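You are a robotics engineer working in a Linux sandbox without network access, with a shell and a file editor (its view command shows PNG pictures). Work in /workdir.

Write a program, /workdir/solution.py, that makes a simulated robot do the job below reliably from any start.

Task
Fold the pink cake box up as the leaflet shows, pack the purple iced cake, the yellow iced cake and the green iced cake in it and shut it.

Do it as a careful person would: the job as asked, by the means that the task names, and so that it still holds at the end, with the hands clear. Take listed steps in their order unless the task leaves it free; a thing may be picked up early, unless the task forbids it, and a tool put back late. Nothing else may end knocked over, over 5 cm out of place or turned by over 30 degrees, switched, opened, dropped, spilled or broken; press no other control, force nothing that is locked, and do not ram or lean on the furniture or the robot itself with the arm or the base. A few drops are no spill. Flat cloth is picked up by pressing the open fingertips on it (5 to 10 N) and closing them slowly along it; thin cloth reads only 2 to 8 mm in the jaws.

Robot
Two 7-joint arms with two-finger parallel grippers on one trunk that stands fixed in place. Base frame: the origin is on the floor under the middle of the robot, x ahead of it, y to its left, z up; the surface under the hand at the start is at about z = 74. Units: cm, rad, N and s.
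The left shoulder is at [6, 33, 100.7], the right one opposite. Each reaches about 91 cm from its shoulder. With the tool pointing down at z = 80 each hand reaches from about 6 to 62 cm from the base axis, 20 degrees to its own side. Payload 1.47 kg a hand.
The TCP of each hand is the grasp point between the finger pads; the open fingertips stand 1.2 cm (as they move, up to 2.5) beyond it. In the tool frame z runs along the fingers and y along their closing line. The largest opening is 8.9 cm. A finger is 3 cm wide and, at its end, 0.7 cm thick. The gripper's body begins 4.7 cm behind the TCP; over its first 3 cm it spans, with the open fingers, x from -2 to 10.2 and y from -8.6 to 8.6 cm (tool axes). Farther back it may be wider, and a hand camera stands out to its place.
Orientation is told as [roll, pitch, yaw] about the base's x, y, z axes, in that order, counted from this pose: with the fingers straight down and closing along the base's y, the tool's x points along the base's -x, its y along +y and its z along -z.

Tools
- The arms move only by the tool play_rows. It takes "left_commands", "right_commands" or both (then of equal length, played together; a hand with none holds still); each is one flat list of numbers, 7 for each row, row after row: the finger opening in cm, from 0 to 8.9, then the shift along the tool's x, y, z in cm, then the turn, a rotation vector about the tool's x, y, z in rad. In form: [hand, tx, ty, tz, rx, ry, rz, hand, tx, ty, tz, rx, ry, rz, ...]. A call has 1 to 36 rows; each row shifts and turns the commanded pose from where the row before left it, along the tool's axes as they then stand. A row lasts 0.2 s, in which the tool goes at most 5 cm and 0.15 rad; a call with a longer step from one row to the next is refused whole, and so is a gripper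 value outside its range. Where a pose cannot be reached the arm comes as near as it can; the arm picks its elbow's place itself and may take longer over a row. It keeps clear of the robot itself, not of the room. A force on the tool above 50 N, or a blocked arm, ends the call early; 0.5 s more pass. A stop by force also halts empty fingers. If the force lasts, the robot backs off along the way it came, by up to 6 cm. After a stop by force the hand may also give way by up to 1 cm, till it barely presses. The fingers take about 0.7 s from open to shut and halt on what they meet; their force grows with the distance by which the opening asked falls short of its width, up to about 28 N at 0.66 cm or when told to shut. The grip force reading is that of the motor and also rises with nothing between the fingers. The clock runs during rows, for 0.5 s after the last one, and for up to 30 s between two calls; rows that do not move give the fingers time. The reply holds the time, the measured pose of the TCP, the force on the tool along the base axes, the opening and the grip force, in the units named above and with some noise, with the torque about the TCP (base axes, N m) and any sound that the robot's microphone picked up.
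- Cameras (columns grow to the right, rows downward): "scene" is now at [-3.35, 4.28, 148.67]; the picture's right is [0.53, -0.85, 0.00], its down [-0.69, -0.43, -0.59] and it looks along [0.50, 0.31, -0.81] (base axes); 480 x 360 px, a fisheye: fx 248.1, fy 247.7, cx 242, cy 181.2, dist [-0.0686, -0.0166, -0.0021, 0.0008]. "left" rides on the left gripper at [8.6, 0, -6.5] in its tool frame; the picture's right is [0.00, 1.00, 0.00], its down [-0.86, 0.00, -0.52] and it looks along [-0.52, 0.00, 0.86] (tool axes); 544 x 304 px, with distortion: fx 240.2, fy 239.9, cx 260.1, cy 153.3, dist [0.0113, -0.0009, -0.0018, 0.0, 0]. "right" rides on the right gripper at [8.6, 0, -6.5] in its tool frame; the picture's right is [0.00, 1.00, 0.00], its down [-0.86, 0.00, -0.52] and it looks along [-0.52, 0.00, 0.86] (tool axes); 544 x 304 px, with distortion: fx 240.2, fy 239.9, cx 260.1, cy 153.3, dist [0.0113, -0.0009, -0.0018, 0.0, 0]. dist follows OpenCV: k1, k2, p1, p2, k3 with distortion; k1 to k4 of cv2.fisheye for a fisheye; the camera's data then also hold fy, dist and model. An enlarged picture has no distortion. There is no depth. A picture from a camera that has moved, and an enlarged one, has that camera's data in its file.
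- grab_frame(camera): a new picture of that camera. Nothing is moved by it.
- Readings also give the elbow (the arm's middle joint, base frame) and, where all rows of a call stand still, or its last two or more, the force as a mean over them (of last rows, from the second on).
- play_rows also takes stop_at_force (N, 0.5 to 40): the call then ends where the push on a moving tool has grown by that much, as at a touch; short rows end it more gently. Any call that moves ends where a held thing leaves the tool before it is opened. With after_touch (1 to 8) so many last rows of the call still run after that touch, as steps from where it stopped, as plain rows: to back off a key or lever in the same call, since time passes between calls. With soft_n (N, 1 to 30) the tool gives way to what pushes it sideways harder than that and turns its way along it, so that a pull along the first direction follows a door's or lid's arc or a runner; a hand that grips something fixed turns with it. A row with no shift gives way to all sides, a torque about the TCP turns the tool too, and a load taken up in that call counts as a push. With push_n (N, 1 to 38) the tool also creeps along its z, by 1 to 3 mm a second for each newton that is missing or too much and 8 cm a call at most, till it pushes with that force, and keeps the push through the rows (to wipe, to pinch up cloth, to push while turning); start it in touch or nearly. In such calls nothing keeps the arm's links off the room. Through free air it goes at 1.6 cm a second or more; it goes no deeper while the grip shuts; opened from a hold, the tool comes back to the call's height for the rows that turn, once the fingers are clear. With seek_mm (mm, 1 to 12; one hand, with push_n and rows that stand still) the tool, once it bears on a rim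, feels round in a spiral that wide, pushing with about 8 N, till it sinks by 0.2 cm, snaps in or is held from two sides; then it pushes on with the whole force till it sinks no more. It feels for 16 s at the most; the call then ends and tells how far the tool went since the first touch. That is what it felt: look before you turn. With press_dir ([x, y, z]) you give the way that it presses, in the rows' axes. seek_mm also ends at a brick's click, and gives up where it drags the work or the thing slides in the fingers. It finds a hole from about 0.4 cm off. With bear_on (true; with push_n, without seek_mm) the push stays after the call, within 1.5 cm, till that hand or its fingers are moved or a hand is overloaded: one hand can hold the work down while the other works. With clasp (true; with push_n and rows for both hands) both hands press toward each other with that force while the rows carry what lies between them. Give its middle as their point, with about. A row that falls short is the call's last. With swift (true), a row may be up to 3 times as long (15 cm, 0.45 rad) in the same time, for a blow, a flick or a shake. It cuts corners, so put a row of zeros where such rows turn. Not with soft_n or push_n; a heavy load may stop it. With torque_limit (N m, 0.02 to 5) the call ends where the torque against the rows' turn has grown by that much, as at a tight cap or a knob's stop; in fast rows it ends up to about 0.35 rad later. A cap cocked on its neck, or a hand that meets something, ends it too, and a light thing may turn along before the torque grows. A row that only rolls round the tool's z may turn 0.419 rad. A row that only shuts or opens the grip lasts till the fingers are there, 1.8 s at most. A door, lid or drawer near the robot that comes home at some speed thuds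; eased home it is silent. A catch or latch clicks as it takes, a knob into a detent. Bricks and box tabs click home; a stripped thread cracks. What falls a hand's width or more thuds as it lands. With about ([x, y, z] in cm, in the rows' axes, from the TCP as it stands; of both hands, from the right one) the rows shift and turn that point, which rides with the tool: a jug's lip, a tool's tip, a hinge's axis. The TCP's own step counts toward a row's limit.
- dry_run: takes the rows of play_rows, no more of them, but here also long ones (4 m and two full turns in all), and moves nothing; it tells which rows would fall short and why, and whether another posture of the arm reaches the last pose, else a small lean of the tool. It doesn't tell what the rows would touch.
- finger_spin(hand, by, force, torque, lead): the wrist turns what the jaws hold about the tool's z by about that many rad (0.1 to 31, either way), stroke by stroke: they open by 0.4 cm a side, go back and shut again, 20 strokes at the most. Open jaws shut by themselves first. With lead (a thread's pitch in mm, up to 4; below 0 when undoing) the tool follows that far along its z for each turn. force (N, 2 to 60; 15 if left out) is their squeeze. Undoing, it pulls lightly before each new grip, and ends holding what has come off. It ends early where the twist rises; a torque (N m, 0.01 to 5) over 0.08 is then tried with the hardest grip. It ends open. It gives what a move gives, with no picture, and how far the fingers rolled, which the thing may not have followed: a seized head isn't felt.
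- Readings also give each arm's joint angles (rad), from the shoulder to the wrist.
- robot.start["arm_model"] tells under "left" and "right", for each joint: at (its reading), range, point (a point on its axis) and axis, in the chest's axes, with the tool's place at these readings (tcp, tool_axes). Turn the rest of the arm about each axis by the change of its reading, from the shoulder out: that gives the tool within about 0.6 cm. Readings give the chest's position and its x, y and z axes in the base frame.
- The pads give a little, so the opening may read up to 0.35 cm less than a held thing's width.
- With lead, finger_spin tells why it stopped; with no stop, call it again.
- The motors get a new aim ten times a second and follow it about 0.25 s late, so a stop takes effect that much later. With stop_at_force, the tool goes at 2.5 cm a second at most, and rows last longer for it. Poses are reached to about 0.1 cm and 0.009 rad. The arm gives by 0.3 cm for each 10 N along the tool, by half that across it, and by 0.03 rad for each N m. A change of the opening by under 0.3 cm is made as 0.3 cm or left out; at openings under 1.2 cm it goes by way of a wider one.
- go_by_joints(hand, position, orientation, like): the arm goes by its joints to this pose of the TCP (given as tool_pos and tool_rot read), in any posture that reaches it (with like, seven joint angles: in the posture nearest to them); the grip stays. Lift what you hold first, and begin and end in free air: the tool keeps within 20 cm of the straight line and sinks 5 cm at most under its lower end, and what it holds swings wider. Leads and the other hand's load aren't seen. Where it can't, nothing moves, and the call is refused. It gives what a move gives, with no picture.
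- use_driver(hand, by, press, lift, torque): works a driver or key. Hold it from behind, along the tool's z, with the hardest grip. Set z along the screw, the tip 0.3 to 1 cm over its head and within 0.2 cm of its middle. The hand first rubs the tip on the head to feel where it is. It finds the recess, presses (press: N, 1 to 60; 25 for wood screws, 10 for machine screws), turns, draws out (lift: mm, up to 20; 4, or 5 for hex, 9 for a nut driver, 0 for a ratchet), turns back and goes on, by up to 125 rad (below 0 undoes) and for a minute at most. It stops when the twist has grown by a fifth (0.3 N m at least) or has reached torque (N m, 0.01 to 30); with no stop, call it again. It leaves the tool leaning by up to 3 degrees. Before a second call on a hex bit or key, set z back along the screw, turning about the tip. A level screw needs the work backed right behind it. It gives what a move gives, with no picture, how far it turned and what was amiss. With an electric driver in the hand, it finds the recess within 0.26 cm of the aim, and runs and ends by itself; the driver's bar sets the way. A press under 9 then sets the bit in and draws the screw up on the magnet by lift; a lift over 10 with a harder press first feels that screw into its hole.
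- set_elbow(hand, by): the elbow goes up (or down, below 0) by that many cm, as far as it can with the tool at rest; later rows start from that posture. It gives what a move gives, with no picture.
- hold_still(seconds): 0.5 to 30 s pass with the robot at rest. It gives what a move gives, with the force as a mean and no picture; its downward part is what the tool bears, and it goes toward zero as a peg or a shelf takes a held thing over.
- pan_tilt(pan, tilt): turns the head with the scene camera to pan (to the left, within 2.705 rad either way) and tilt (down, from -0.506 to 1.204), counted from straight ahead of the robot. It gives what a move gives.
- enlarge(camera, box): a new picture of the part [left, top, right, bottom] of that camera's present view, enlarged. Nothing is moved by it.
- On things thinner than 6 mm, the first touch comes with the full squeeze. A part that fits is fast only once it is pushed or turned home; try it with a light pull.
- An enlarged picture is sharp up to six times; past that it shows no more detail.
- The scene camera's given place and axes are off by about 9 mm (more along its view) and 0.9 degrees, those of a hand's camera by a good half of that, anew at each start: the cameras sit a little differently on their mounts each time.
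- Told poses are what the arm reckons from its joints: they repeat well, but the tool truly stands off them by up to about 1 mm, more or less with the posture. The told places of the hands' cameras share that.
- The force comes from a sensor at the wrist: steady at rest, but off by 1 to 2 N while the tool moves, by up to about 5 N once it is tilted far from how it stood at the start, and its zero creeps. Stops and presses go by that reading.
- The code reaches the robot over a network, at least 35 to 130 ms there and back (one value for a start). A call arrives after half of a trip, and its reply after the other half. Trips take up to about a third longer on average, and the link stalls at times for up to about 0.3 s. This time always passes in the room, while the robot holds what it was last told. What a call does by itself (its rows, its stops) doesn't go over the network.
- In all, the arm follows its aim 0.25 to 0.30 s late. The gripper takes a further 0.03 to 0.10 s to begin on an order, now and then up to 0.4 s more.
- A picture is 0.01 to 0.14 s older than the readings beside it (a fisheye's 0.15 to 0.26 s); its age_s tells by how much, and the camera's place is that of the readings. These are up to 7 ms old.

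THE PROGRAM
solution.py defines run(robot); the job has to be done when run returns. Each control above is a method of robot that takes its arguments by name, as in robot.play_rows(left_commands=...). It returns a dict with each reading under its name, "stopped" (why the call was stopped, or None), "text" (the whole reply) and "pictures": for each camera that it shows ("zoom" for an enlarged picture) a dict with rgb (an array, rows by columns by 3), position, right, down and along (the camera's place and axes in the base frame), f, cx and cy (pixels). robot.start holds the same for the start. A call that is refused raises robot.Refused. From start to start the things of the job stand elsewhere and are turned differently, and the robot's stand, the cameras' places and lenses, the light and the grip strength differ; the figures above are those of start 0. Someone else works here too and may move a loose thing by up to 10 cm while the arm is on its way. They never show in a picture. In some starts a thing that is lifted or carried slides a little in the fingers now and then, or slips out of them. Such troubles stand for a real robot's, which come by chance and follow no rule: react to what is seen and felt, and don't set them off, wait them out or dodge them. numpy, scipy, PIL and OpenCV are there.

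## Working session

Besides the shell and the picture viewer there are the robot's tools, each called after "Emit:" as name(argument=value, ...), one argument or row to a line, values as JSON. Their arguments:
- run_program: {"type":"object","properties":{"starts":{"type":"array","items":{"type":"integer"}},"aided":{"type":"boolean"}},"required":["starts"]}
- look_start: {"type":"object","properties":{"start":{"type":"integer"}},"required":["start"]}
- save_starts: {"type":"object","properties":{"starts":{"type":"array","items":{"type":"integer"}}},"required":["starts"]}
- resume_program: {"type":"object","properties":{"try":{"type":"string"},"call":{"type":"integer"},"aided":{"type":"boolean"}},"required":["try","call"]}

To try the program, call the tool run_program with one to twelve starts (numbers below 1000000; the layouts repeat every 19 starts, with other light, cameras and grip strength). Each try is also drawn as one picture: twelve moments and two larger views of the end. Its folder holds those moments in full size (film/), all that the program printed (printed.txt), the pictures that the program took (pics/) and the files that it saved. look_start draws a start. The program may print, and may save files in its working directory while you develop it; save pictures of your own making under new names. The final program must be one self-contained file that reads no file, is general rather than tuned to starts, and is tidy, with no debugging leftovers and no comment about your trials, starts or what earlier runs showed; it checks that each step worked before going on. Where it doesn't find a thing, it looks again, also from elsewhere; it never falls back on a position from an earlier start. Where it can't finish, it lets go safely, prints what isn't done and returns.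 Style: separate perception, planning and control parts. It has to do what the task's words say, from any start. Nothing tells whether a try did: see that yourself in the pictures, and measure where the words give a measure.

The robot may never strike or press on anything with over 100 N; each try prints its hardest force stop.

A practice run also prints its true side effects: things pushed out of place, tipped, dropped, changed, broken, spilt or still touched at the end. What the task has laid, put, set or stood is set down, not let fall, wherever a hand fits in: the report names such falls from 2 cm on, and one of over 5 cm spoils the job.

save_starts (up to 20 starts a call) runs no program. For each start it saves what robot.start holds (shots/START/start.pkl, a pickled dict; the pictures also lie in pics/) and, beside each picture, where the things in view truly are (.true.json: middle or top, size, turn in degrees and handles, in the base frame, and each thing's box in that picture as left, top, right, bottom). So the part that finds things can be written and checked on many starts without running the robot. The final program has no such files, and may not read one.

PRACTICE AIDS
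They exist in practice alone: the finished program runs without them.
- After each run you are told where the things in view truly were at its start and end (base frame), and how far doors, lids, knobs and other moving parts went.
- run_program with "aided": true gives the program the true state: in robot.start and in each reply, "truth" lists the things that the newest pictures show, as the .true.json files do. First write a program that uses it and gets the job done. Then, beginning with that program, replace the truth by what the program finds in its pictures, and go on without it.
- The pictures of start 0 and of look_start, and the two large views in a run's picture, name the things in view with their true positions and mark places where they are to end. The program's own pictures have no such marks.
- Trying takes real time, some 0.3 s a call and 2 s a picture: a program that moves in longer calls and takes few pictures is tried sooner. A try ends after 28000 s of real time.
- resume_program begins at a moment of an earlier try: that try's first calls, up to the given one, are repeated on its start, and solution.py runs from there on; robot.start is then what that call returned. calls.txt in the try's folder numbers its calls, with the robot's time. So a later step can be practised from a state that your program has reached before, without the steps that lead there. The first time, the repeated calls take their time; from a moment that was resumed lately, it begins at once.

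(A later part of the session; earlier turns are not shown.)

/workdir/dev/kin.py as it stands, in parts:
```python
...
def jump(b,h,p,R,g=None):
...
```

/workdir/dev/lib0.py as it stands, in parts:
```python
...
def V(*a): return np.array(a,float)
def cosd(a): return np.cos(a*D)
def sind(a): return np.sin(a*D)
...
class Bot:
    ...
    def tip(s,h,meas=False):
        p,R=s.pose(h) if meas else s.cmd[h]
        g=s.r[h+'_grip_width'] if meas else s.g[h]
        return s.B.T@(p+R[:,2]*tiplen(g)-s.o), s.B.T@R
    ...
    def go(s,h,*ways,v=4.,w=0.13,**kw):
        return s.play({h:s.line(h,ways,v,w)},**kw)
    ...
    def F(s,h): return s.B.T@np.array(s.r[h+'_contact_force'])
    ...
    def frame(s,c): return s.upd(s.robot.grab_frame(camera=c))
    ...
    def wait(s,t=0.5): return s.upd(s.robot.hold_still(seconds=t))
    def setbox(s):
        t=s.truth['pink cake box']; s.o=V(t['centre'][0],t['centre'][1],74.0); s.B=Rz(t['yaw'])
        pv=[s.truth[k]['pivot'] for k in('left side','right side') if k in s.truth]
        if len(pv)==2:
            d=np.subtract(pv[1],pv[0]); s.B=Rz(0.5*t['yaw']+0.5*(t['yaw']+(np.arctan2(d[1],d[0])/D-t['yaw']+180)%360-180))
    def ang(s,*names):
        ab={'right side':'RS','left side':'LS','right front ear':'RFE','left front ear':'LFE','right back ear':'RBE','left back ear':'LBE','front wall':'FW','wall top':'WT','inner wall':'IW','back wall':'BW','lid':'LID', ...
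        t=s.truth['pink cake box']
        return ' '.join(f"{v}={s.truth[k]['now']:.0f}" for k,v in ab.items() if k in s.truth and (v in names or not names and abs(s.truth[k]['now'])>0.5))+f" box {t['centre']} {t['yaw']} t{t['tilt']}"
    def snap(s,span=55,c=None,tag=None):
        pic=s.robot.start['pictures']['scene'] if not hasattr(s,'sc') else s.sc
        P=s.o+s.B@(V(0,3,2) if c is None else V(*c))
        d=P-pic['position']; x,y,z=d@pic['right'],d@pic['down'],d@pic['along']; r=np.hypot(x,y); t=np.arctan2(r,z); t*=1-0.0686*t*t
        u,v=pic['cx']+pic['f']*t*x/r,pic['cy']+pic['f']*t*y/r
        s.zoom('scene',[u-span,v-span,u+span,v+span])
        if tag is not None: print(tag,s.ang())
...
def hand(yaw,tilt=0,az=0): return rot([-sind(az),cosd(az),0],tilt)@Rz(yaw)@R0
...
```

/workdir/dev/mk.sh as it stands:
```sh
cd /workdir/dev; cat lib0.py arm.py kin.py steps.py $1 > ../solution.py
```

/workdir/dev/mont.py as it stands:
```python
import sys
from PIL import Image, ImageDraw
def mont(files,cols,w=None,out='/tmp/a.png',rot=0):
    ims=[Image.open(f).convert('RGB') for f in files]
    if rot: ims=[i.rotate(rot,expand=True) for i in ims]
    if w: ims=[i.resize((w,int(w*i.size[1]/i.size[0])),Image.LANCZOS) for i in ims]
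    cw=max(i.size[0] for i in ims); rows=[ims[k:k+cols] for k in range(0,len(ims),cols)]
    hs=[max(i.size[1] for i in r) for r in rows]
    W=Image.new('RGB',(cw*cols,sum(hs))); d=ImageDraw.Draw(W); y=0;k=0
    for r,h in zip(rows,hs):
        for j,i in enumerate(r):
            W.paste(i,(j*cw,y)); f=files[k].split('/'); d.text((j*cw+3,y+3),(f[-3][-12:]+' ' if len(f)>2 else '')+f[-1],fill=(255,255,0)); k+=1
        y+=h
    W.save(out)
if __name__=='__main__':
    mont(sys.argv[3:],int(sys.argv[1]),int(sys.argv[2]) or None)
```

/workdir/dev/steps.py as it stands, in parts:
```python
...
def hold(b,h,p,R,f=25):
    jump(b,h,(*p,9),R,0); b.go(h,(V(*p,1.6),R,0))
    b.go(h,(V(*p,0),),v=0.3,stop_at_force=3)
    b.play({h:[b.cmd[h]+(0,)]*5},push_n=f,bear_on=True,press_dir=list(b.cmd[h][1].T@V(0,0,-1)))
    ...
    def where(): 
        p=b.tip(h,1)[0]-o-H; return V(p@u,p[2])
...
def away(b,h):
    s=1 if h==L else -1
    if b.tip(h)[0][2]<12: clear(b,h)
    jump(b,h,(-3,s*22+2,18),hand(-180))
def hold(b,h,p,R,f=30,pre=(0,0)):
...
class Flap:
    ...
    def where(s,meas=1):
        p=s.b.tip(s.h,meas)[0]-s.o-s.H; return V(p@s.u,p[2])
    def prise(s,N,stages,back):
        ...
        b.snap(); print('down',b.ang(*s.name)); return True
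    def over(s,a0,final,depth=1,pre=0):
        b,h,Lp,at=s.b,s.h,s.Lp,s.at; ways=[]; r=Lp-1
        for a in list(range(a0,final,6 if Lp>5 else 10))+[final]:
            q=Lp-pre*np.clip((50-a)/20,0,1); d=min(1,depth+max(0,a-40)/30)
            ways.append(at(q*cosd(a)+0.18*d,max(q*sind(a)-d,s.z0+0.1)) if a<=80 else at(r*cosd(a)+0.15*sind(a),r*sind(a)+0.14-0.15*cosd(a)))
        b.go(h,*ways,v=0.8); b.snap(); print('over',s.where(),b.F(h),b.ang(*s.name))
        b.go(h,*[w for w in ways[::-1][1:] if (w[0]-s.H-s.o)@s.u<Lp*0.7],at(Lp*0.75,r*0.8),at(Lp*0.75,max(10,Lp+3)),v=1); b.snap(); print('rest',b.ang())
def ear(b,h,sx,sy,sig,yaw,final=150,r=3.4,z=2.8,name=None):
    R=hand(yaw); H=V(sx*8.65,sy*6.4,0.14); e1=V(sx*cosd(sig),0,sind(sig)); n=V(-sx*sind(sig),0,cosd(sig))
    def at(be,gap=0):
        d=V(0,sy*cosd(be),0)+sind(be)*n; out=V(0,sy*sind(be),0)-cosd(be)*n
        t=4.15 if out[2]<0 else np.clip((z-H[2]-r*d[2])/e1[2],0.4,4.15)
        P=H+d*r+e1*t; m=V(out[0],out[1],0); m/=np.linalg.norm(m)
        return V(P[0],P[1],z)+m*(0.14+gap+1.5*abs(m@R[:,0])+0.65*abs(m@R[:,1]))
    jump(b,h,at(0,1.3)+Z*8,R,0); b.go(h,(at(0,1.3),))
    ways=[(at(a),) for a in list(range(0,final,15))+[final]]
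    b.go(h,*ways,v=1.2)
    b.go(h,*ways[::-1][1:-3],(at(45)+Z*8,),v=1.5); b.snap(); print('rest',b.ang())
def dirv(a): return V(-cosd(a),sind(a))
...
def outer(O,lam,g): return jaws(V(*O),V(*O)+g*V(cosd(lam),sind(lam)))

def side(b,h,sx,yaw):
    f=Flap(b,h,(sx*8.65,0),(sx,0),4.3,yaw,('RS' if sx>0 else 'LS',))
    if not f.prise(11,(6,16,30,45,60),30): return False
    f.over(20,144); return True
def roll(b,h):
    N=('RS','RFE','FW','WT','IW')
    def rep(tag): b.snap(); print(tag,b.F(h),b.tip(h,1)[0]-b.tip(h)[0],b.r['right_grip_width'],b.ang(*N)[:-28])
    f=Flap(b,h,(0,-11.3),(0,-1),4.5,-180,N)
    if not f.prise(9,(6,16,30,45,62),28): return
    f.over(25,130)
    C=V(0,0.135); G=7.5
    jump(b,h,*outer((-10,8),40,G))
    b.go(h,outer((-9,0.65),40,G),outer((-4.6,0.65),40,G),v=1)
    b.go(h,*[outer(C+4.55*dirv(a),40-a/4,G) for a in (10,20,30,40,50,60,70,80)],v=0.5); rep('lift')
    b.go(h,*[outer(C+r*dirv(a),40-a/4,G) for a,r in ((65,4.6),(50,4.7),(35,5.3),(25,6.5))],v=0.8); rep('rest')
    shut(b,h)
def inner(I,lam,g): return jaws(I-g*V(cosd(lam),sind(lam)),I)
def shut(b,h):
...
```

Emit:
resume_program(
  try="011_start18",
  call=45,
  aided=true,
)

```text
start 18: the program ran to its end; ended at 289 s after 138 calls; force stops 0; side effects: cake box is still touched; cake box inner is still touched; picture: runs/033_start18/film.png
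truly, at the start (base frame, cm): pink cake box middle [47.5, 12.4, 74.1], turned -70.0 degrees; purple iced cake middle [45.3, 31.1, 75.2], turned -51.0 degrees; pink cake box inside top [47.7, 12.4, 74.3], turned -70.0 degrees; yellow iced cake middle [38.7, 41.2, 75.2], turned -82.0 degrees; green iced cake middle [50.7, -7.1, 75.2], turned -174.0 degrees; pink cake box left back ear middle [52.0, 25.5, 74.1], turned to 0.0 degrees (shut 90.0, open 0.0); pink cake box left side middle [43.8, 22.5, 74.1], turned to 0.0 degrees (shut 90.0, open 0.0); pink cake box left lid wing middle [60.5, 27.6, 74.1], turned to 0.0 degrees (shut 90.0, open 0.0); pink cake box right front ear middle [42.8, -0.9, 74.1], turned to -0.0 degrees (shut 90.0, open 0.0); pink cake box left front ear middle [35.3, 19.4, 74.1], turned to -0.0 degrees (shut 90.0, open 0.0); pink cake box right side middle [51.3, 2.2, 74.1], turned to 0.0 degrees (shut 90.0, open 0.0); pink cake box front wall middle [39.2, 9.3, 74.1], turned to -0.0 degrees (shut 90.0, open 0.0); pink cake box wall top middle [36.9, 8.5, 74.1], turned to -0.0 degrees (shut 90.0, open 0.0); pink cake box inner wall middle [34.6, 7.6, 74.1], turned to 0.0 degrees (shut 90.0, open 0.0); pink cake box right back ear middle [59.5, 5.3, 74.1], turned to 0.0 degrees (shut 90.0, open 0.0); pink cake box back wall middle [55.8, 15.4, 74.1], turned to -0.0 degrees (shut 90.0, open 0.0)
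truly, at the end (base frame, cm): pink cake box middle [48.0, 3.3, 74.1], turned -1.0 degrees; purple iced cake middle [47.9, 41.0, 75.2], turned -51.0 degrees; pink cake box inside top [48.0, 3.5, 74.3], turned -1.0 degrees; yellow iced cake middle [38.7, 41.2, 75.2], turned -82.0 degrees; green iced cake middle [30.9, -28.0, 75.2], turned -174.0 degrees; pink cake box inner wall middle [47.9, -5.0, 76.0], turned to 8.8 degrees (shut 90.0, open 0.0); pink cake box front wall middle [47.9, -5.5, 74.5], turned to 8.6 degrees (shut 90.0, open 0.0); pink cake box back wall middle [48.1, 12.2, 74.1], turned to 0.2 degrees (shut 90.0, open 0.0); pink cake box wall top middle [47.8, -7.3, 75.0], turned to 139.8 degrees (shut 90.0, open 0.0); pink cake box right front ear middle [55.1, -2.9, 77.3], turned to 94.4 degrees (shut 90.0, open 0.0); pink cake box left front ear middle [40.9, -2.7, 77.2], turned to 94.5 degrees (shut 90.0, open 0.0); pink cake box left back ear middle [40.8, 9.9, 77.1], turned to 86.0 degrees (shut 90.0, open 0.0); pink cake box right back ear middle [55.6, 9.7, 77.1], turned to 85.5 degrees (shut 90.0, open 0.0); pink cake box left side middle [38.5, 3.5, 76.1], turned to 66.1 degrees (shut 90.0, open 0.0); pink cake box right side middle [57.6, 3.2, 76.1], turned to 63.1 degrees (shut 90.0, open 0.0); pink cake box lid middle [48.3, 20.5, 74.2], turned to -0.2 degrees (shut 90.0, open 0.0)
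truly, parts that move: pink cake box left back ear turns from 90 (shut) to 0 (open) degrees: 0 at the start, -3.2 to 168.1 on the way, 86 at the end; pink cake box left side turns from 90 (shut) to 0 (open) degrees: 0 at the start, 0 to 136.4 on the way, 66.1 at the end; pink cake box left lid wing turns from 90 (shut) to 0 (open) degrees: 0 at the start, 0 to 0.1 on the way, 0 at the end; pink cake box right front ear turns from 90 (shut) to 0 (open) degrees: -0 at the start, -0.1 to 124.9 on the way, 94.4 at the end; pink cake box left front ear turns from 90 (shut) to 0 (open) degrees: -0 at the start, -3.2 to 120.3 on the way, 94.5 at the end; pink cake box right side turns from 90 (shut) to 0 (open) degrees: 0 at the start, 0 to 134.2 on the way, 63.1 at the end; pink cake box front wall turns from 90 (shut) to 0 (open) degrees: -0 at the start, -0.1 to 27.8 on the way, 8.6 at the end; pink cake box wall top turns from 90 (shut) to 0 (open) degrees: -0 at the start, -0 to 139.8 on the way, 139.8 at the end
start  box [48.2, 3.1, 74.2] 0.0 t0
hold [ 3.7 -1.  29.8]
lift [2.36 3.46] [-11.9  -3.1   8.8] LS=53 box [48.2, 3.1, 74.1] 0.0 t0
down LS=15 box [48.2, 3.1, 74.1] 0.0 t0
over [-2.44  2.43] [-4.3 -1.8  6.1] LS=136 box [48.2, 3.1, 74.1] 0.0 t0
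rest LS=70 LFE=-1 LBE=-1 box [48.2, 3.1, 74.1] 0.0 t0
hold [-3.7   0.49 29.6 ]
lift [2.31 3.48] [9.7  0.33 6.3 ] RS=53 box [48.2, 3.1, 74.1] 0.0 t0
down RS=16 box [48.2, 3.1, 74.1] 0.0 t0
over [-2.29  2.48] [2.2  1.41 4.1 ] RS=134 box [48.2, 3.1, 74.1] 0.0 t0
rest RS=69 LS=70 LFE=-1 LBE=-1 box [48.2, 3.1, 74.1] 0.0 t0
rest RS=59 LS=70 LFE=-1 RBE=86 LBE=-1 box [48.2, 3.1, 74.1] 0.0 t0
rest RS=59 LS=58 LFE=-1 RBE=86 LBE=86 box [48.2, 3.1, 74.1] 0.0 t0
hold [ 0.6 -0.1 28.7]
rest RS=62 LS=58 RFE=64 LFE=-1 RBE=86 LBE=86 box [47.9, 3.3, 74.1] -1.0 t0
rest RS=62 LS=66 RFE=64 LFE=60 RBE=86 LBE=86 box [47.9, 3.3, 74.1] -1.0 t0
lift [2.35 3.78] [-1.1 -8.5  5. ] RS=62 RFE=64 FW=-0 WT=37 IW=17 box [48.0, 3.3, 74.1] -1.0 t0
down RS=62 RFE=64 FW=-0 WT=9 IW=2 box [48.0, 3.3, 74.1] -1.0 t0
over [-1.91  2.93] [ 0.  -4.   1.4] RS=62 RFE=74 FW=5 WT=107 IW=13 box [48.0, 3.3, 74.1] -1.0 t0
rest RS=62 LS=66 RFE=64 LFE=60 RBE=86 LBE=86 FW=1 WT=53 IW=4 box [48.0, 3.3, 74.1] -1.0 t0
lift [ 0.6 -4.1  0.5] [ 0.08 -0.24  0.13] 7.51 RS=63 RFE=85 FW=28 WT=99 IW=9 b
rest [ 0.2 -0.5 -1. ] [-0.06  0.03  0.02] 7.45 RS=63 RFE=64 FW=8 WT=54 IW=4 b
at [-0.1 -1.1 -0.8] [-0.02 -0.04 -0.02] 4.61 RS=63 RFE=64 FW=8 WT=54 IW=4 b
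(45, 66) [ 0.1 -2.3 -0.6] [-0.04 -0.02  0.05] 4.64 RS=63 RFE=64 FW=10 WT=56 IW=4 b
(58, 80) [-0.7 -6.1  1.4] [ 0.08 -0.28  0.12] 4.64 RS=63 RFE=69 FW=11 WT=100 IW=8 b
(60, 100) [-0.3 -6.2  2. ] [ 0.08 -0.39  0.15] 4.67 RS=63 RFE=84 FW=7 WT=123 IW=8 b
(62, 118) [-1.3 -5.8  3.1] [ 0.11 -0.26  0.26] 4.67 RS=63 RFE=85 FW=2 WT=132 IW=8 b
(72, 118) [-0.4 -5.8  2.2] [ 0.11 -0.25  0.15] 4.67 RS=63 RFE=89 FW=7 WT=133 IW=8 b
(84, 120) [ 0.1 -4.2  2.1] [ 0.12 -0.26  0.23] 4.67 RS=63 RFE=92 FW=8 WT=138 IW=8 b
130 [-1.3 -1.1  1.5] [-0.    0.02  0.11] 3.13 RS=63 RFE=94 FW=11 WT=136 IW=8 b
145 [-1.2 -2.   2. ] [-0.02 -0.09  0.08] 2.49 RS=63 RFE=93 FW=9 WT=138 IW=9 b
160 [ 0.5 -0.6  1.8] [-0.01 -0.05  0.14] 1.83 RS=63 RFE=94 FW=9 WT=138 IW=9 b
178 [-1.3 -0.7  2.4] [-0.01 -0.03  0.1 ] 1.07 RS=63 RFE=94 FW=9 WT=140 IW=9 b
```

```bash
cd /workdir; python - <<'EOF'
s=open('dev/steps.py').read()
i=s.index("    C=V(0,0.135); G=7.5\n"); j=s.index("def inner(")
s=s[:i]+'''    wedge(b,h)
def wedge(b,h):
    N=('RS','RFE','FW','WT','IW')
    def rep(tag): b.snap(); print(tag,b.F(h),b.tip(h,1)[0]-b.tip(h)[0],b.r['right_grip_width'],b.ang(*N)[:-28])
    C=V(0,0.135); G=7.5; b.snap(); b.setbox()
    jump(b,h,*outer((-10,8),40,G))
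    b.go(h,outer((-9,0.6),40,G),outer((-5.6,0.6),40,G),(None,),v=1); F0=b.F(h); r=4.6
    for k in range(4):
        b.go(h,outer((-r,0.6),40,G),v=0.3); f=F0[1]-b.F(h)[1]; print(r,f)
        if f>5: break
        r-=min(0.25,(6.5-f)/22)
    b.go(h,*[outer(C+r*dirv(a),40-a/4,G) for a in (10,20,30,40,50,60,70,78)],v=0.5); rep('lift')
    b.go(h,*[outer(C+r*dirv(a),40-a/4,G) for a,r in ((65,r),(50,4.7),(35,5.3),(25,6.5))],v=0.8); rep('rest')
    shut(b,h)
'''+s[j:]
open('dev/steps.py','w').write(s)
EOF
cat > dev/e14.py <<'EOF'
def run(robot):
    b=Bot(robot); b.o=V(0,0,74); b.g[L]=0; b.g[Rr]=3
    b.sc=b.frame('scene')['pictures']['scene']
    b.setbox(); b.snap(tag='start')
    wedge(b,Rr)
EOF
sh dev/mk.sh e14.py; grep -n go_by runs/033_start18/calls.txt | tail -2
```

```text
138:138 234.2 s go_by_joints
155:155 260.5 s go_by_joints
```

Emit:
resume_program(
  try="033_start18",
  call=153,
  aided=true,
)

```text
start 18: the program ran to its end; ended at 288 s after 31 calls; force stops 0; side effects: cake box is still touched; cake box front is still touched; cake box inner is still touched; picture: runs/034_start18/film.png
truly, at the start (base frame, cm): pink cake box middle [47.5, 12.4, 74.1], turned -70.0 degrees; purple iced cake middle [45.3, 31.1, 75.2], turned -51.0 degrees; pink cake box inside top [47.7, 12.4, 74.3], turned -70.0 degrees; yellow iced cake middle [38.7, 41.2, 75.2], turned -82.0 degrees; green iced cake middle [50.7, -7.1, 75.2], turned -174.0 degrees; pink cake box left back ear middle [52.0, 25.5, 74.1], turned to 0.0 degrees (shut 90.0, open 0.0); pink cake box left side middle [43.8, 22.5, 74.1], turned to 0.0 degrees (shut 90.0, open 0.0); pink cake box left lid wing middle [60.5, 27.6, 74.1], turned to 0.0 degrees (shut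 90.0, open 0.0); pink cake box right front ear middle [42.8, -0.9, 74.1], turned to -0.0 degrees (shut 90.0, open 0.0); pink cake box left front ear middle [35.3, 19.4, 74.1], turned to -0.0 degrees (shut 90.0, open 0.0); pink cake box right side middle [51.3, 2.2, 74.1], turned to 0.0 degrees (shut 90.0, open 0.0); pink cake box front wall middle [39.2, 9.3, 74.1], turned to -0.0 degrees (shut 90.0, open 0.0); pink cake box wall top middle [36.9, 8.5, 74.1], turned to -0.0 degrees (shut 90.0, open 0.0); pink cake box inner wall middle [34.6, 7.6, 74.1], turned to 0.0 degrees (shut 90.0, open 0.0); pink cake box right back ear middle [59.5, 5.3, 74.1], turned to 0.0 degrees (shut 90.0, open 0.0); pink cake box back wall middle [55.8, 15.4, 74.1], turned to -0.0 degrees (shut 90.0, open 0.0)
truly, at the end (base frame, cm): pink cake box middle [48.0, 3.3, 74.1], turned -1.0 degrees; purple iced cake middle [47.9, 41.0, 75.2], turned -51.0 degrees; pink cake box inside top [48.0, 3.5, 74.3], turned -1.0 degrees; yellow iced cake middle [38.7, 41.2, 75.2], turned -82.0 degrees; green iced cake middle [30.9, -28.0, 75.2], turned -174.0 degrees; pink cake box wall top middle [47.9, -2.9, 78.5], turned to 84.6 degrees (shut 90.0, open 0.0); pink cake box inner wall middle [48.0, -0.5, 78.4], turned to 8.1 degrees (shut 90.0, open 0.0); pink cake box front wall middle [47.9, -3.3, 76.3], turned to 90.9 degrees (shut 90.0, open 0.0); pink cake box back wall middle [48.2, 12.2, 74.1], turned to 0.3 degrees (shut 90.0, open 0.0); pink cake box right back ear middle [54.3, 9.7, 76.2], turned to 85.5 degrees (shut 90.0, open 0.0); pink cake box left back ear middle [42.0, 9.9, 76.2], turned to 86.0 degrees (shut 90.0, open 0.0); pink cake box left front ear middle [40.9, -0.6,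 76.2], turned to 146.1 degrees (shut 90.0, open 0.0); pink cake box right side middle [56.6, 3.2, 76.3], turned to 91.8 degrees (shut 90.0, open 0.0); pink cake box left side middle [39.4, 3.5, 76.3], turned to 91.8 degrees (shut 90.0, open 0.0); pink cake box lid middle [48.3, 20.5, 74.2], turned to -0.2 degrees (shut 90.0, open 0.0); pink cake box right lid wing middle [58.1, 20.6, 74.2], turned to 0.0 degrees (shut 90.0, open 0.0)
truly, parts that move: pink cake box left back ear turns from 90 (shut) to 0 (open) degrees: 0 at the start, -3.2 to 168.1 on the way, 86 at the end; pink cake box left side turns from 90 (shut) to 0 (open) degrees: 0 at the start, 0 to 136.4 on the way, 91.8 at the end; pink cake box left lid wing turns from 90 (shut) to 0 (open) degrees: 0 at the start, 0 to 0.1 on the way, 0 at the end; pink cake box right front ear turns from 90 (shut) to 0 (open) degrees: -0 at the start, -0.1 to 149.5 on the way, 149.5 at the end; pink cake box left front ear turns from 90 (shut) to 0 (open) degrees: -0 at the start, -3.2 to 146.2 on the way, 146.1 at the end; pink cake box right side turns from 90 (shut) to 0 (open) degrees: 0 at the start, 0 to 134.2 on the way, 91.8 at the end; pink cake box front wall turns from 90 (shut) to 0 (open) degrees: -0 at the start, -0.1 to 90.9 on the way, 90.9 at the end; pink cake box wall top turns from 90 (shut) to 0 (open) degrees: -0 at the start, -0 to 106.9 on the way, 84.6 at the end
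start RS=62 LS=66 RFE=64 LFE=60 RBE=86 LBE=86 FW=1 WT=53 IW=4 box [48.0, 3.3, 74.1] -1.0 t0
4.6 1.2945846686689888
4.363390212212226 3.0030251487177235
4.204436809881214 4.099379621751182
4.095317701778995 4.916653992445463
lift [-2.39 -6.14  6.9 ] [ 0.05 -0.25  0.36] 7.6 RS=62 RFE=88 FW=71 WT=58 IW=4 b
rest [-0.09 -0.6  -0.7 ] [-0.03  0.02 -0.02] 7.45 RS=62 RFE=64 FW=34 WT=53 IW=4 b
at [ 0.03 -1.6  -0.9 ] [-0.07 -0.02 -0.03] 4.61 RS=62 RFE=64 FW=34 WT=54 IW=4 b
(45, 66) [ 0.54 -2.39 -0.8 ] [0.01 0.   0.02] 4.61 RS=62 RFE=66 FW=48 WT=60 IW=4 b
(58, 80) [ 0.15 -3.    0.5 ] [-0.06 -0.08 -0.  ] 4.61 RS=62 RFE=83 FW=59 WT=70 IW=6 b
(60, 100) [-2.25 -2.94  6.7 ] [-0.04  0.13  0.44] 4.73 RS=65 RFE=99 FW=67 WT=77 IW=7 b
(62, 118) [-3.7  -0.06 12.7 ] [0.02 0.38 0.85] 4.84 RS=72 RFE=114 FW=72 WT=83 IW=8 b
(72, 118) [-3.7   0.24 10.5 ] [0.01 0.42 0.76] 4.76 RS=78 RFE=130 FW=81 WT=84 IW=8 b
(84, 120) [-4.91  0.31 12.1 ] [0.03 0.45 0.89] 4.76 RS=91 RFE=148 FW=90 WT=84 IW=8 b
130 [-7.96 -2.54 22.5 ] [0.04 0.55 1.36] 3.39 RS=92 RFE=150 FW=91 WT=85 IW=8 b
```

```bash
cd /workdir; sed -n 46,76p runs/033_start18/calls.txt | tr '\n' ';'; cat > dev/e14.py <<'EOF'
def run(robot):
    b=Bot(robot); b.o=V(0,0,74)
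    b.sc=b.frame('scene')['pictures']['scene']
    b.setbox(); away(b,Rr); h=Rr
    hold(b,L,(2,0),hand(-180,45,60),pre=(5,0))
    f=Flap(b,h,(-8.65,0),(-1,0),4.3,-270,('LS','LFE'))
    if not f.prise(11,(6,16,30,45,60),30): return
    at=f.at; r=3.3
    P=lambda a: at(r*cosd(a)+0.15*sind(a),r*sind(a)+0.14-0.15*cosd(a))
    def rep(t): b.snap(); print(t,b.F(h),f.where(),b.ang('LS','LFE','FW'))
    b.go(h,*[at(4.3*cosd(a)+0.18,max(4.3*sind(a)-1,0.2)) for a in range(20,81,10)],*[P(a) for a in range(90,131,10)],v=0.8); rep('130')
    b.go(h,*[P(a) for a in range(120,50,-10)],v=0.8); rep('back')
    b.go(h,*[P(a) for a in range(60,131,10)],v=0.8); b.wait(30); b.wait(30); rep('held')
    b.go(h,*[P(a) for a in range(120,50,-10)],v=0.8); rep('back'); b.wait(30); rep('later')
    b.go(h,*[P(a) for a in range(60,141,10)],v=0.8)
    for a in (147,154,161,168):
        b.go(h,P(a),v=0.3); rep(a)
        if np.linalg.norm(b.F(h))>24: break
    b.go(h,*[P(a) for a in range(a-10,50,-10)],v=0.8); rep('back')
EOF
sh dev/mk.sh e14.py
```

```text
46 72.9 s grab_frame;47 73.0 s enlarge;48 74.0 s go_by_joints;49 76.0 s go_by_joints;50 77.5 s play_rows;51 79.4 s play_rows;52 80.8 s play_rows;53 82.7 s play_rows;54 84.1 s play_rows;55 85.3 s play_rows;56 88.8 s go_by_joints;57 90.2 s play_rows;58 91.9 s play_rows;59 93.4 s play_rows;60 94.8 s play_rows;61 96.2 s play_rows;62 97.5 s play_rows;63 98.9 s play_rows;64 100.3 s play_rows;65 100.3 s enlarge;66 104.3 s play_rows;67 104.4 s enlarge;68 108.2 s play_rows;69 108.2 s enlarge;70 112.6 s play_rows;71 112.6 s enlarge;72 114.6 s play_rows;73 115.8 s play_rows;74 119.2 s go_by_joints;75 121.1 s play_rows;76 122.3 s play_rows;
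```

Emit:
resume_program(
  try="011_start18",
  call=45,
  aided=true,
)

```text
start 18: the program ran to its end; ended at 213 s after 43 calls; force stops 0; side effects: cake box is still touched; picture: runs/035_start18/film.png
truly, at the start (base frame, cm): pink cake box middle [47.5, 12.4, 74.1], turned -70.0 degrees; purple iced cake middle [45.3, 31.1, 75.2], turned -51.0 degrees; pink cake box inside top [47.7, 12.4, 74.3], turned -70.0 degrees; yellow iced cake middle [38.7, 41.2, 75.2], turned -82.0 degrees; green iced cake middle [50.7, -7.1, 75.2], turned -174.0 degrees; pink cake box left back ear middle [52.0, 25.5, 74.1], turned to 0.0 degrees (shut 90.0, open 0.0); pink cake box left side middle [43.8, 22.5, 74.1], turned to 0.0 degrees (shut 90.0, open 0.0); pink cake box left lid wing middle [60.5, 27.6, 74.1], turned to 0.0 degrees (shut 90.0, open 0.0); pink cake box right front ear middle [42.8, -0.9, 74.1], turned to -0.0 degrees (shut 90.0, open 0.0); pink cake box left front ear middle [35.3, 19.4, 74.1], turned to -0.0 degrees (shut 90.0, open 0.0); pink cake box right side middle [51.3, 2.2, 74.1], turned to 0.0 degrees (shut 90.0, open 0.0); pink cake box front wall middle [39.2, 9.3, 74.1], turned to -0.0 degrees (shut 90.0, open 0.0); pink cake box wall top middle [36.9, 8.5, 74.1], turned to -0.0 degrees (shut 90.0, open 0.0); pink cake box inner wall middle [34.6, 7.6, 74.1], turned to 0.0 degrees (shut 90.0, open 0.0); pink cake box right back ear middle [59.5, 5.3, 74.1], turned to 0.0 degrees (shut 90.0, open 0.0); pink cake box back wall middle [55.8, 15.4, 74.1], turned to -0.0 degrees (shut 90.0, open 0.0)
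truly, at the end (base frame, cm): pink cake box middle [48.1, 3.1, 74.1], turned 0.0 degrees; purple iced cake middle [47.9, 41.0, 75.2], turned -51.0 degrees; pink cake box inside top [48.1, 3.3, 74.3], turned 0.0 degrees; yellow iced cake middle [38.7, 41.2, 75.2], turned -82.0 degrees; green iced cake middle [30.9, -28.0, 75.2], turned -174.0 degrees; pink cake box left side middle [39.3, 3.2, 76.3], turned to 85.9 degrees (shut 90.0, open 0.0); pink cake box back wall middle [48.1, 11.9, 74.1], turned to 0.2 degrees (shut 90.0, open 0.0); pink cake box right side middle [58.9, 3.1, 74.2], turned to 0.2 degrees (shut 90.0, open 0.0); pink cake box left back ear middle [38.2, 11.6, 76.2], turned to -27.6 degrees (shut 90.0, open 0.0); pink cake box left front ear middle [38.0, -5.6, 76.2], turned to -27.6 degrees (shut 90.0, open 0.0); pink cake box right back ear middle [58.9, 11.8, 74.2], turned to 0.3 degrees (shut 90.0, open 0.0); pink cake box front wall middle [48.1, -5.7, 74.2], turned to 0.1 degrees (shut 90.0, open 0.0); pink cake box wall top middle [48.1, -8.2, 74.2], turned to -0.0 degrees (shut 90.0, open 0.0); pink cake box inner wall middle [48.0, -10.7, 74.2], turned to -0.0 degrees (shut 90.0, open 0.0); pink cake box lid middle [48.2, 20.2, 74.2], turned to -0.1 degrees (shut 90.0, open 0.0); pink cake box right lid wing middle [58.0, 20.5, 74.2], turned to 0.0 degrees (shut 90.0, open 0.0)
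truly, parts that move: pink cake box left back ear turns from 90 (shut) to 0 (open) degrees: 0 at the start, -49.9 to 0.1 on the way, -27.6 at the end; pink cake box left side turns from 90 (shut) to 0 (open) degrees: 0 at the start, 0 to 153.1 on the way, 85.9 at the end; pink cake box left lid wing turns from 90 (shut) to 0 (open) degrees: 0 at the start, 0 to 0.1 on the way, 0.1 at the end; pink cake box right front ear turns from 90 (shut) to 0 (open) degrees: -0 at the start, -0 to -0 on the way, 0 at the end; pink cake box left front ear turns from 90 (shut) to 0 (open) degrees: -0 at the start, -50 to 0.1 on the way, -27.6 at the end; pink cake box right side turns from 90 (shut) to 0 (open) degrees: 0 at the start, 0 to 0.2 on the way, 0.2 at the end; pink cake box front wall turns from 90 (shut) to 0 (open) degrees: -0 at the start, -0 to 0.1 on the way, 0.1 at the end; pink cake box wall top turns from 90 (shut) to 0 (open) degrees: -0 at the start, -0 to -0 on the way, -0 at the end
hold [ 5.  -1.7 29.7]
lift [2.35 3.47] [-11.8  -3.    9.4] LS=53 LFE=0 box [48.2, 3.1, 74.1] 0.0 t0
down LS=15 LFE=0 box [48.2, 3.1, 74.1] 0.0 t0
130 [-2.5 -0.5  3. ] [-1.87  2.97] LS=124 LFE=0 FW=0 box [48.2, 3.1, 74.1] 0.0 t0
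back [-0.3 -0.5 -0.2] [1.83 2.94] LS=64 LFE=0 FW=0 box [48.2, 3.1, 74.1] 0.0 t0
held [-1.9  0.7  2.5] [-1.9   2.88] LS=126 LFE=0 FW=0 box [48.1, 3.1, 74.1] 0.0 t0
back [-0.2 -0.2  0.3] [1.84 2.89] LS=75 LFE=0 FW=0 box [48.1, 3.1, 74.1] 0.0 t0
later [ 0.  -0.2  0.2] [1.83 2.88] LS=75 LFE=0 FW=0 box [48.1, 3.1, 74.1] 0.0 t0
147 [-6.1 -3.4  6.7] [-2.48  2.35] LS=139 LFE=-8 FW=0 box [48.1, 3.1, 74.1] 0.0 t0
154 [-7.8 -4.6 10.4] [-2.66  2.17] LS=143 LFE=-18 FW=0 box [48.1, 3.1, 74.1] 0.0 t0
161 [-8.8 -6.1 13.5] [-2.82  1.96] LS=147 LFE=-29 FW=0 box [48.1, 3.1, 74.1] 0.0 t0
168 [-8.8 -6.6 14.5] [-2.98  1.71] LS=153 LFE=-50 FW=0 box [48.1, 3.1, 74.1] 0.0 t0
back [-0.1 -0.3  0.1] [1.9  2.84] LS=86 LFE=-28 FW=0 box [48.1, 3.1, 74.1] 0.0 t0
```

```bash
cd /workdir; grep -c . runs/035_start18/calls.txt; sed -n 60,72p runs/035_start18/calls.txt | tr '\n' ';'; cat > dev/e14.py <<'EOF'
def run(robot):
    b=Bot(robot); b.o=V(0,0,74)
    b.sc=b.frame('scene')['pictures']['scene']
    b.setbox(); away(b,Rr); h=Rr
    hold(b,L,(2,0),hand(-180,45,60),pre=(5,0))
    f=Flap(b,h,(-8.65,0),(-1,0),4.3,-270,('LS','LFE'))
    if not f.prise(11,(6,16,30,45,60),30): return
    at=f.at; r=3.3
    P=lambda a: at(r*cosd(a)+0.15*sind(a),r*sind(a)+0.14-0.15*cosd(a))
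    def rep(t): b.snap(); print(t,b.F(h),b.ang('LS','LFE')[:-28],end=' | ')
    b.go(h,*[at(4.3*cosd(a)+0.18,max(4.3*sind(a)-1,0.2)) for a in range(20,81,10)],v=0.8)
    for t in (0,0,0,0,5,10,20,40,80,160):
        b.go(h,*[P(a) for a in range(90,141,10)],v=0.8)
        for k in range(t//5 if t<20 else t//20): b.wait(5 if t<20 else 20)
        rep(t); b.go(h,*[P(a) for a in range(130,50,-10)],v=0.8); rep('back'); print()
    b.wait(30); b.wait(30); b.wait(30); rep('later')
EOF
sh dev/mk.sh e14.py
```

```text
88
60 95.7 s play_rows;61 97.0 s play_rows;62 98.4 s play_rows;63 98.4 s enlarge;64 102.4 s play_rows;65 102.5 s enlarge;66 105.9 s play_rows;67 105.9 s enlarge;68 107.9 s play_rows;69 107.9 s enlarge;70 110.1 s play_rows;71 140.7 s hold_still;72 171.2 s hold_still;
```

Emit:
resume_program(
  try="011_start18",
  call=45,
  aided=true,
)

```text
start 18: the program ran to its end; ended at 569 s after 85 calls; force stops 0; side effects: cake box is still touched; picture: runs/036_start18/film.png
truly, at the start (base frame, cm): pink cake box middle [47.5, 12.4, 74.1], turned -70.0 degrees; purple iced cake middle [45.3, 31.1, 75.2], turned -51.0 degrees; pink cake box inside top [47.7, 12.4, 74.3], turned -70.0 degrees; yellow iced cake middle [38.7, 41.2, 75.2], turned -82.0 degrees; green iced cake middle [50.7, -7.1, 75.2], turned -174.0 degrees; pink cake box left back ear middle [52.0, 25.5, 74.1], turned to 0.0 degrees (shut 90.0, open 0.0); pink cake box left side middle [43.8, 22.5, 74.1], turned to 0.0 degrees (shut 90.0, open 0.0); pink cake box left lid wing middle [60.5, 27.6, 74.1], turned to 0.0 degrees (shut 90.0, open 0.0); pink cake box right front ear middle [42.8, -0.9, 74.1], turned to -0.0 degrees (shut 90.0, open 0.0); pink cake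 box left front ear middle [35.3, 19.4, 74.1], turned to -0.0 degrees (shut 90.0, open 0.0); pink cake box right side middle [51.3, 2.2, 74.1], turned to 0.0 degrees (shut 90.0, open 0.0); pink cake box front wall middle [39.2, 9.3, 74.1], turned to -0.0 degrees (shut 90.0, open 0.0); pink cake box wall top middle [36.9, 8.5, 74.1], turned to -0.0 degrees (shut 90.0, open 0.0); pink cake box inner wall middle [34.6, 7.6, 74.1], turned to 0.0 degrees (shut 90.0, open 0.0); pink cake box right back ear middle [59.5, 5.3, 74.1], turned to 0.0 degrees (shut 90.0, open 0.0); pink cake box back wall middle [55.8, 15.4, 74.1], turned to -0.0 degrees (shut 90.0, open 0.0)
truly, at the end (base frame, cm): pink cake box middle [48.1, 3.0, 74.1], turned 0.0 degrees; purple iced cake middle [47.9, 41.0, 75.2], turned -51.0 degrees; pink cake box inside top [48.1, 3.2, 74.3], turned 0.0 degrees; yellow iced cake middle [38.7, 41.2, 75.2], turned -82.0 degrees; green iced cake middle [30.9, -28.0, 75.2], turned -174.0 degrees; pink cake box left side middle [39.1, 3.0, 76.3], turned to 80.2 degrees (shut 90.0, open 0.0); pink cake box back wall middle [48.1, 11.8, 74.1], turned to 0.2 degrees (shut 90.0, open 0.0); pink cake box right side middle [58.9, 3.0, 74.2], turned to 0.3 degrees (shut 90.0, open 0.0); pink cake box left back ear middle [39.1, 11.8, 76.2], turned to -1.1 degrees (shut 90.0, open 0.0); pink cake box left front ear middle [39.0, -6.0, 76.3], turned to -1.1 degrees (shut 90.0, open 0.0); pink cake box right back ear middle [58.9, 11.7, 74.2], turned to 0.4 degrees (shut 90.0, open 0.0); pink cake box front wall middle [48.1, -5.8, 74.2], turned to 0.0 degrees (shut 90.0, open 0.0); pink cake box wall top middle [48.1, -8.3, 74.2], turned to -0.0 degrees (shut 90.0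, open 0.0); pink cake box inner wall middle [48.1, -10.8, 74.2], turned to -0.0 degrees (shut 90.0, open 0.0); pink cake box lid middle [48.2, 20.1, 74.2], turned to -0.1 degrees (shut 90.0, open 0.0); pink cake box right lid wing middle [58.0, 20.4, 74.2], turned to 0.0 degrees (shut 90.0, open 0.0)
truly, parts that move: pink cake box left back ear turns from 90 (shut) to 0 (open) degrees: 0 at the start, -1.6 to 0.1 on the way, -1.1 at the end; pink cake box left side turns from 90 (shut) to 0 (open) degrees: 0 at the start, 0 to 135.2 on the way, 80.2 at the end; pink cake box left lid wing turns from 90 (shut) to 0 (open) degrees: 0 at the start, 0 to 0.1 on the way, 0.1 at the end; pink cake box right front ear turns from 90 (shut) to 0 (open) degrees: -0 at the start, -0 to -0 on the way, -0 at the end; pink cake box left front ear turns from 90 (shut) to 0 (open) degrees: -0 at the start, -1.7 to 0.1 on the way, -1.1 at the end; pink cake box right side turns from 90 (shut) to 0 (open) degrees: 0 at the start, 0 to 0.3 on the way, 0.3 at the end; pink cake box front wall turns from 90 (shut) to 0 (open) degrees: -0 at the start, -0 to 0.1 on the way, 0 at the end; pink cake box wall top turns from 90 (shut) to 0 (open) degrees: -0 at the start, -0 to -0 on the way, -0 at the end
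hold [ 3.9  0.1 28.5]
lift [2.29 3.52] [-11.8  -3.8   8.9] LS=54 LFE=0 box [48.2, 3.0, 74.1] 0.0 t0
down LS=16 LFE=0 box [48.2, 3.1, 74.1] 0.0 t0
0 [-3.3 -0.9  3.7] LS=135 LFE=-1  | back [-0.1 -0.5  0.2] LS=68 LFE=-1  | 
0 [-3.6 -2.4  3.1] LS=135 LFE=-1  | back [-0.1 -0.4  0.1] LS=71 LFE=-1  | 
0 [-3.9 -2.3  3.3] LS=135 LFE=-2  | back [ 0.  -0.2 -0.1] LS=73 LFE=-1  | 
0 [-3.  -2.3  4. ] LS=135 LFE=-2  | back [-0.2 -0.3  0.2] LS=75 LFE=-1  | 
5 [-2.7 -1.4  2.9] LS=135 LFE=-1  | back [-0.1 -0.6  0. ] LS=80 LFE=-1  | 
10 [-2.5 -0.3  3. ] LS=135 LFE=-1  | back [-0.2 -0.4 -0.1] LS=80 LFE=-1  | 
20 [-2.7 -0.8  3.2] LS=135 LFE=-2  | back [-0.2 -0.1  0.2] LS=80 LFE=-1  | 
40 [-2.3 -0.6  3.1] LS=135 LFE=-1  | back [ 0.  -0.2  0. ] LS=80 LFE=-1  | 
80 [-1.7 -0.3  2.9] LS=134 LFE=-1  | back [-0.1 -0.1  0.4] LS=80 LFE=-1  | 
160 [-1.6 -0.3  2.6] LS=135 LFE=-1  | back [ 0.  -0.3  0.6] LS=80 LFE=-1  | 
later [ 0.   0.  -0.1] LS=80 LFE=-1  |
```

```bash
cd /workdir
python - <<'EOF'
s=open('dev/steps.py').read()
s=s.replace("def over(s,a0,final,depth=1,pre=0):","def over(s,a0,final,depth=1,pre=0,dwell=8):")
s=s.replace("b.go(h,*ways,v=0.8); b.snap(); print('over'","b.go(h,*ways,v=0.8); b.wait(dwell); b.snap(); print('over'")
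s=s.replace("f.over(20,144)","f.over(20,166)")
s=s.replace("def ear(b,h,sx,sy,sig,yaw,final=150,r=3.4,z=2.8,name=None):","def ear(b,h,sx,sy,sig,yaw,final=150,r=3.4,z=1.6,name=None):")
s=s.replace("jump(b,h,at(0,1.3)+Z*8,R,0); b.go(h,(at(0,1.3),))","jump(b,h,at(-35,1.0)+Z*8,R,0); b.go(h,(at(-35,1.0),))")
s=s.replace("ways=[(at(a),) for a in list(range(0,final,15))+[final]]","ways=[(at(a),) for a in list(range(-30,final,15))+[final]]")
s=s.replace("b.go(h,*ways,v=1.2)\n    b.go(h,*ways[::-1][1:-3],(at(45)+Z*8,),v=1.5); b.snap(); print('rest',b.ang())","b.go(h,*ways,v=1.2); b.wait(8); b.snap(); print('ear',b.ang()[:-28])\n    b.go(h,*ways[::-1][1:-7],(at(75)+Z*8,),v=1.5); b.snap(); print('rest',b.ang()[:-28])")
s=s.replace("t=4.15 if out[2]<0 else np.clip((z-H[2]-r*d[2])/e1[2],0.4,4.15)","t=np.clip((z-H[2]-r*d[2])/e1[2],0.4,4.15)")
open('dev/steps.py','w').write(s)
EOF
cat > dev/e15.py <<'EOF'
def run(robot):
    b=Bot(robot); b.o=V(0,0,74)
    b.sc=b.frame('scene')['pictures']['scene']
    b.setbox(); b.snap(tag='start')
    away(b,Rr)
    hold(b,L,(2,0),hand(-180,45,60),pre=(5,0))
    if not side(b,Rr,-1,-270): return
    away(b,Rr); away(b,L); b.snap(); b.setbox()
    hold(b,Rr,(-1,0),hand(-30,45,-120),pre=(-5,0)); b.snap(); b.setbox()
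    if not side(b,L,1,-90): return
    ear(b,L,1,1,88,-90)
    ear(b,L,-1,1,88,-90)
    away(b,L); away(b,Rr); b.snap(); b.setbox()
    hold(b,L,(0,2.5),hand(-180,38,90)); b.snap(); b.setbox()
    ear(b,Rr,1,-1,88,-270,145)
    ear(b,Rr,-1,-1,88,-270,145)
    f=Flap(b,Rr,(0,-6.65),(0,-1),9.15,-180,('RS','RFE','FW','WT','IW'))
    if not f.prise(8.5,(4,12,22),2): return
    f.over(2,92,depth=0.3,pre=0.55,dwell=0.5)
EOF
sh dev/mk.sh e15.py
```

```text
(no output)
```

Emit:
resume_program(
  try="011_start18",
  call=45,
  aided=true,
)

```text
start 18: the program ran to its end; ended at 288 s after 107 calls; force stops 4, the hardest at 53 N; side effects: none; picture: runs/037_start18/film.png
truly, at the start (base frame, cm): pink cake box middle [47.5, 12.4, 74.1], turned -70.0 degrees; purple iced cake middle [45.3, 31.1, 75.2], turned -51.0 degrees; pink cake box inside top [47.7, 12.4, 74.3], turned -70.0 degrees; yellow iced cake middle [38.7, 41.2, 75.2], turned -82.0 degrees; green iced cake middle [50.7, -7.1, 75.2], turned -174.0 degrees; pink cake box left back ear middle [52.0, 25.5, 74.1], turned to 0.0 degrees (shut 90.0, open 0.0); pink cake box left side middle [43.8, 22.5, 74.1], turned to 0.0 degrees (shut 90.0, open 0.0); pink cake box left lid wing middle [60.5, 27.6, 74.1], turned to 0.0 degrees (shut 90.0, open 0.0); pink cake box right front ear middle [42.8, -0.9, 74.1], turned to -0.0 degrees (shut 90.0, open 0.0); pink cake box left front ear middle [35.3, 19.4, 74.1], turned to -0.0 degrees (shut 90.0, open 0.0); pink cake box right side middle [51.3, 2.2, 74.1], turned to 0.0 degrees (shut 90.0, open 0.0); pink cake box front wall middle [39.2, 9.3, 74.1], turned to -0.0 degrees (shut 90.0, open 0.0); pink cake box wall top middle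 [36.9, 8.5, 74.1], turned to -0.0 degrees (shut 90.0, open 0.0); pink cake box inner wall middle [34.6, 7.6, 74.1], turned to 0.0 degrees (shut 90.0, open 0.0); pink cake box right back ear middle [59.5, 5.3, 74.1], turned to 0.0 degrees (shut 90.0, open 0.0); pink cake box back wall middle [55.8, 15.4, 74.1], turned to -0.0 degrees (shut 90.0, open 0.0)
truly, at the end (base frame, cm): pink cake box middle [46.8, 3.1, 74.2], turned 7.0 degrees; purple iced cake middle [47.9, 41.0, 75.2], turned -51.0 degrees; pink cake box inside top [46.7, 3.3, 74.3], turned 7.0 degrees; yellow iced cake middle [38.7, 41.2, 75.2], turned -82.0 degrees; green iced cake middle [30.9, -28.0, 75.2], turned -174.0 degrees; pink cake box inner wall middle [48.4, -10.6, 74.3], turned to 1.2 degrees (shut 90.0, open 0.0); pink cake box wall top middle [48.1, -8.1, 74.2], turned to 0.9 degrees (shut 90.0, open 0.0); pink cake box back wall middle [45.7, 11.9, 74.2], turned to -0.0 degrees (shut 90.0, open 0.0); pink cake box front wall middle [47.8, -5.7, 74.2], turned to 0.8 degrees (shut 90.0, open 0.0); pink cake box left side middle [38.3, 2.1, 76.3], turned to 93.3 degrees (shut 90.0, open 0.0); pink cake box right side middle [55.6, 4.2, 76.3], turned to 82.9 degrees (shut 90.0, open 0.0); pink cake box right front ear middle [54.0, -3.4, 76.6], turned to 67.5 degrees (shut 90.0, open 0.0); pink cake box right back ear middle [54.4, 12.9, 76.3], turned to 4.1 degrees (shut 90.0, open 0.0); pink cake box left back ear middle [35.8, 10.1, 76.4], turned to -38.1 degrees (shut 90.0, open 0.0); pink cake box left front ear middle [38.7, -6.9, 76.3], turned to -15.4 degrees (shut 90.0, open 0.0); pink cake box lid middle [44.7, 20.1, 74.1], turned to 0.0 degrees (shut 90.0, open 0.0)
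truly, parts that move: pink cake box left back ear turns from 90 (shut) to 0 (open) degrees: 0 at the start, -69.5 to 0.1 on the way, -38.1 at the end; pink cake box left side turns from 90 (shut) to 0 (open) degrees: 0 at the start, 0 to 157.8 on the way, 93.3 at the end; pink cake box left lid wing turns from 90 (shut) to 0 (open) degrees: 0 at the start, 0 to 0.5 on the way, 0.4 at the end; pink cake box right front ear turns from 90 (shut) to 0 (open) degrees: -0 at the start, -26.5 to 97.3 on the way, 67.5 at the end; pink cake box left front ear turns from 90 (shut) to 0 (open) degrees: -0 at the start, -69.5 to 0.1 on the way, -15.4 at the end; pink cake box right side turns from 90 (shut) to 0 (open) degrees: 0 at the start, 0 to 145.6 on the way, 82.9 at the end; pink cake box front wall turns from 90 (shut) to 0 (open) degrees: -0 at the start, -0 to 1 on the way, 0.8 at the end; pink cake box wall top turns from 90 (shut) to 0 (open) degrees: -0 at the start, -0 to 1.2 on the way, 0.9 at the end
start  box [48.2, 3.1, 74.2] 0.0 t0
hold [ 4.4 -1.4 28. ]
lift [2.38 3.45] [-11.4  -3.9   8.5] LS=53 box [48.2, 3.1, 74.1] 0.0 t0
down LS=15 box [48.2, 3.1, 74.1] 0.0 t0
over [-3.15  1.47] [-4.4 -2.8  8.2] LS=158 box [48.2, 3.1, 74.1] 0.0 t0
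rest LS=82 LFE=-38 LBE=-38 box [48.2, 3.1, 74.1] 0.0 t0
hold [-3.7  -0.01 29.8 ]
lift [2.27 3.49] [ 9.2 -0.4  5.8] RS=54 box [48.3, 3.1, 74.1] 0.0 t0
down RS=15 box [48.3, 3.1, 74.1] 0.0 t0
over [-2.5   1.85] [4.7 1.7 9.6] RS=146 box [48.3, 3.1, 74.1] 0.0 t0
rest RS=80 LS=82 RFE=-11 LFE=-38 RBE=-11 LBE=-38 box [48.3, 3.1, 74.1] 0.0 t0
  stopped: stopped in row 16 (right hand): the force on the tool passed its limit at 50 N (the readings are from after the stop); the commanded pose is now the measured one
ear RS=130 LS=85 RFE=-12 LFE=-38 LBE=-38 FW=1 RW=1 
rest RS=86 LS=85 RFE=-12 LFE=-38 RBE=4 LBE=-38 RW=1 
ear RS=86 LS=82 RFE=-12 LFE=-38 RBE=4 LBE=-38 RW=1 
rest RS=86 LS=82 RFE=-12 LFE=-38 RBE=4 LBE=-38 RW=1 
hold [-1.43  0.68 30.7 ]
  stopped: stopped in row 16 (left hand): the force on the tool passed its limit at 50 N (the readings are from after the stop); the commanded pose is now the measured one
ear RS=83 LS=83 RFE=86 LFE=-38 RBE=4 LBE=-38 WT=1 IW=1 RW=1 
rest RS=83 LS=83 RFE=68 LFE=-38 RBE=4 LBE=-38 WT=1 IW=1 RW=1 
  stopped: stopped in row 2 (right hand): the force on the tool passed its limit at 50 N (the readings are from after the stop); the commanded pose is now the measured one
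  stopped: stopped in row 4 (right hand): the force on the tool passed its limit at 53 N (the readings are from after the stop); the commanded pose is now the measured one
ear RS=83 LS=80 RFE=68 LFE=-29 RBE=4 LBE=-38 FW=1 WT=1 IW=1 RW=1 
rest RS=83 LS=93 RFE=68 LFE=-15 RBE=4 LBE=-38 FW=1 WT=1 IW=1 RW=1 
SLIP
```

```bash
cd /workdir; ls runs/037_start18/pics/*zoom.png | wc -l; python dev/mont.py 4 360 $(ls runs/037_start18/pics/*zoom.png | tail -12 | head -8)
```

```text
22
```

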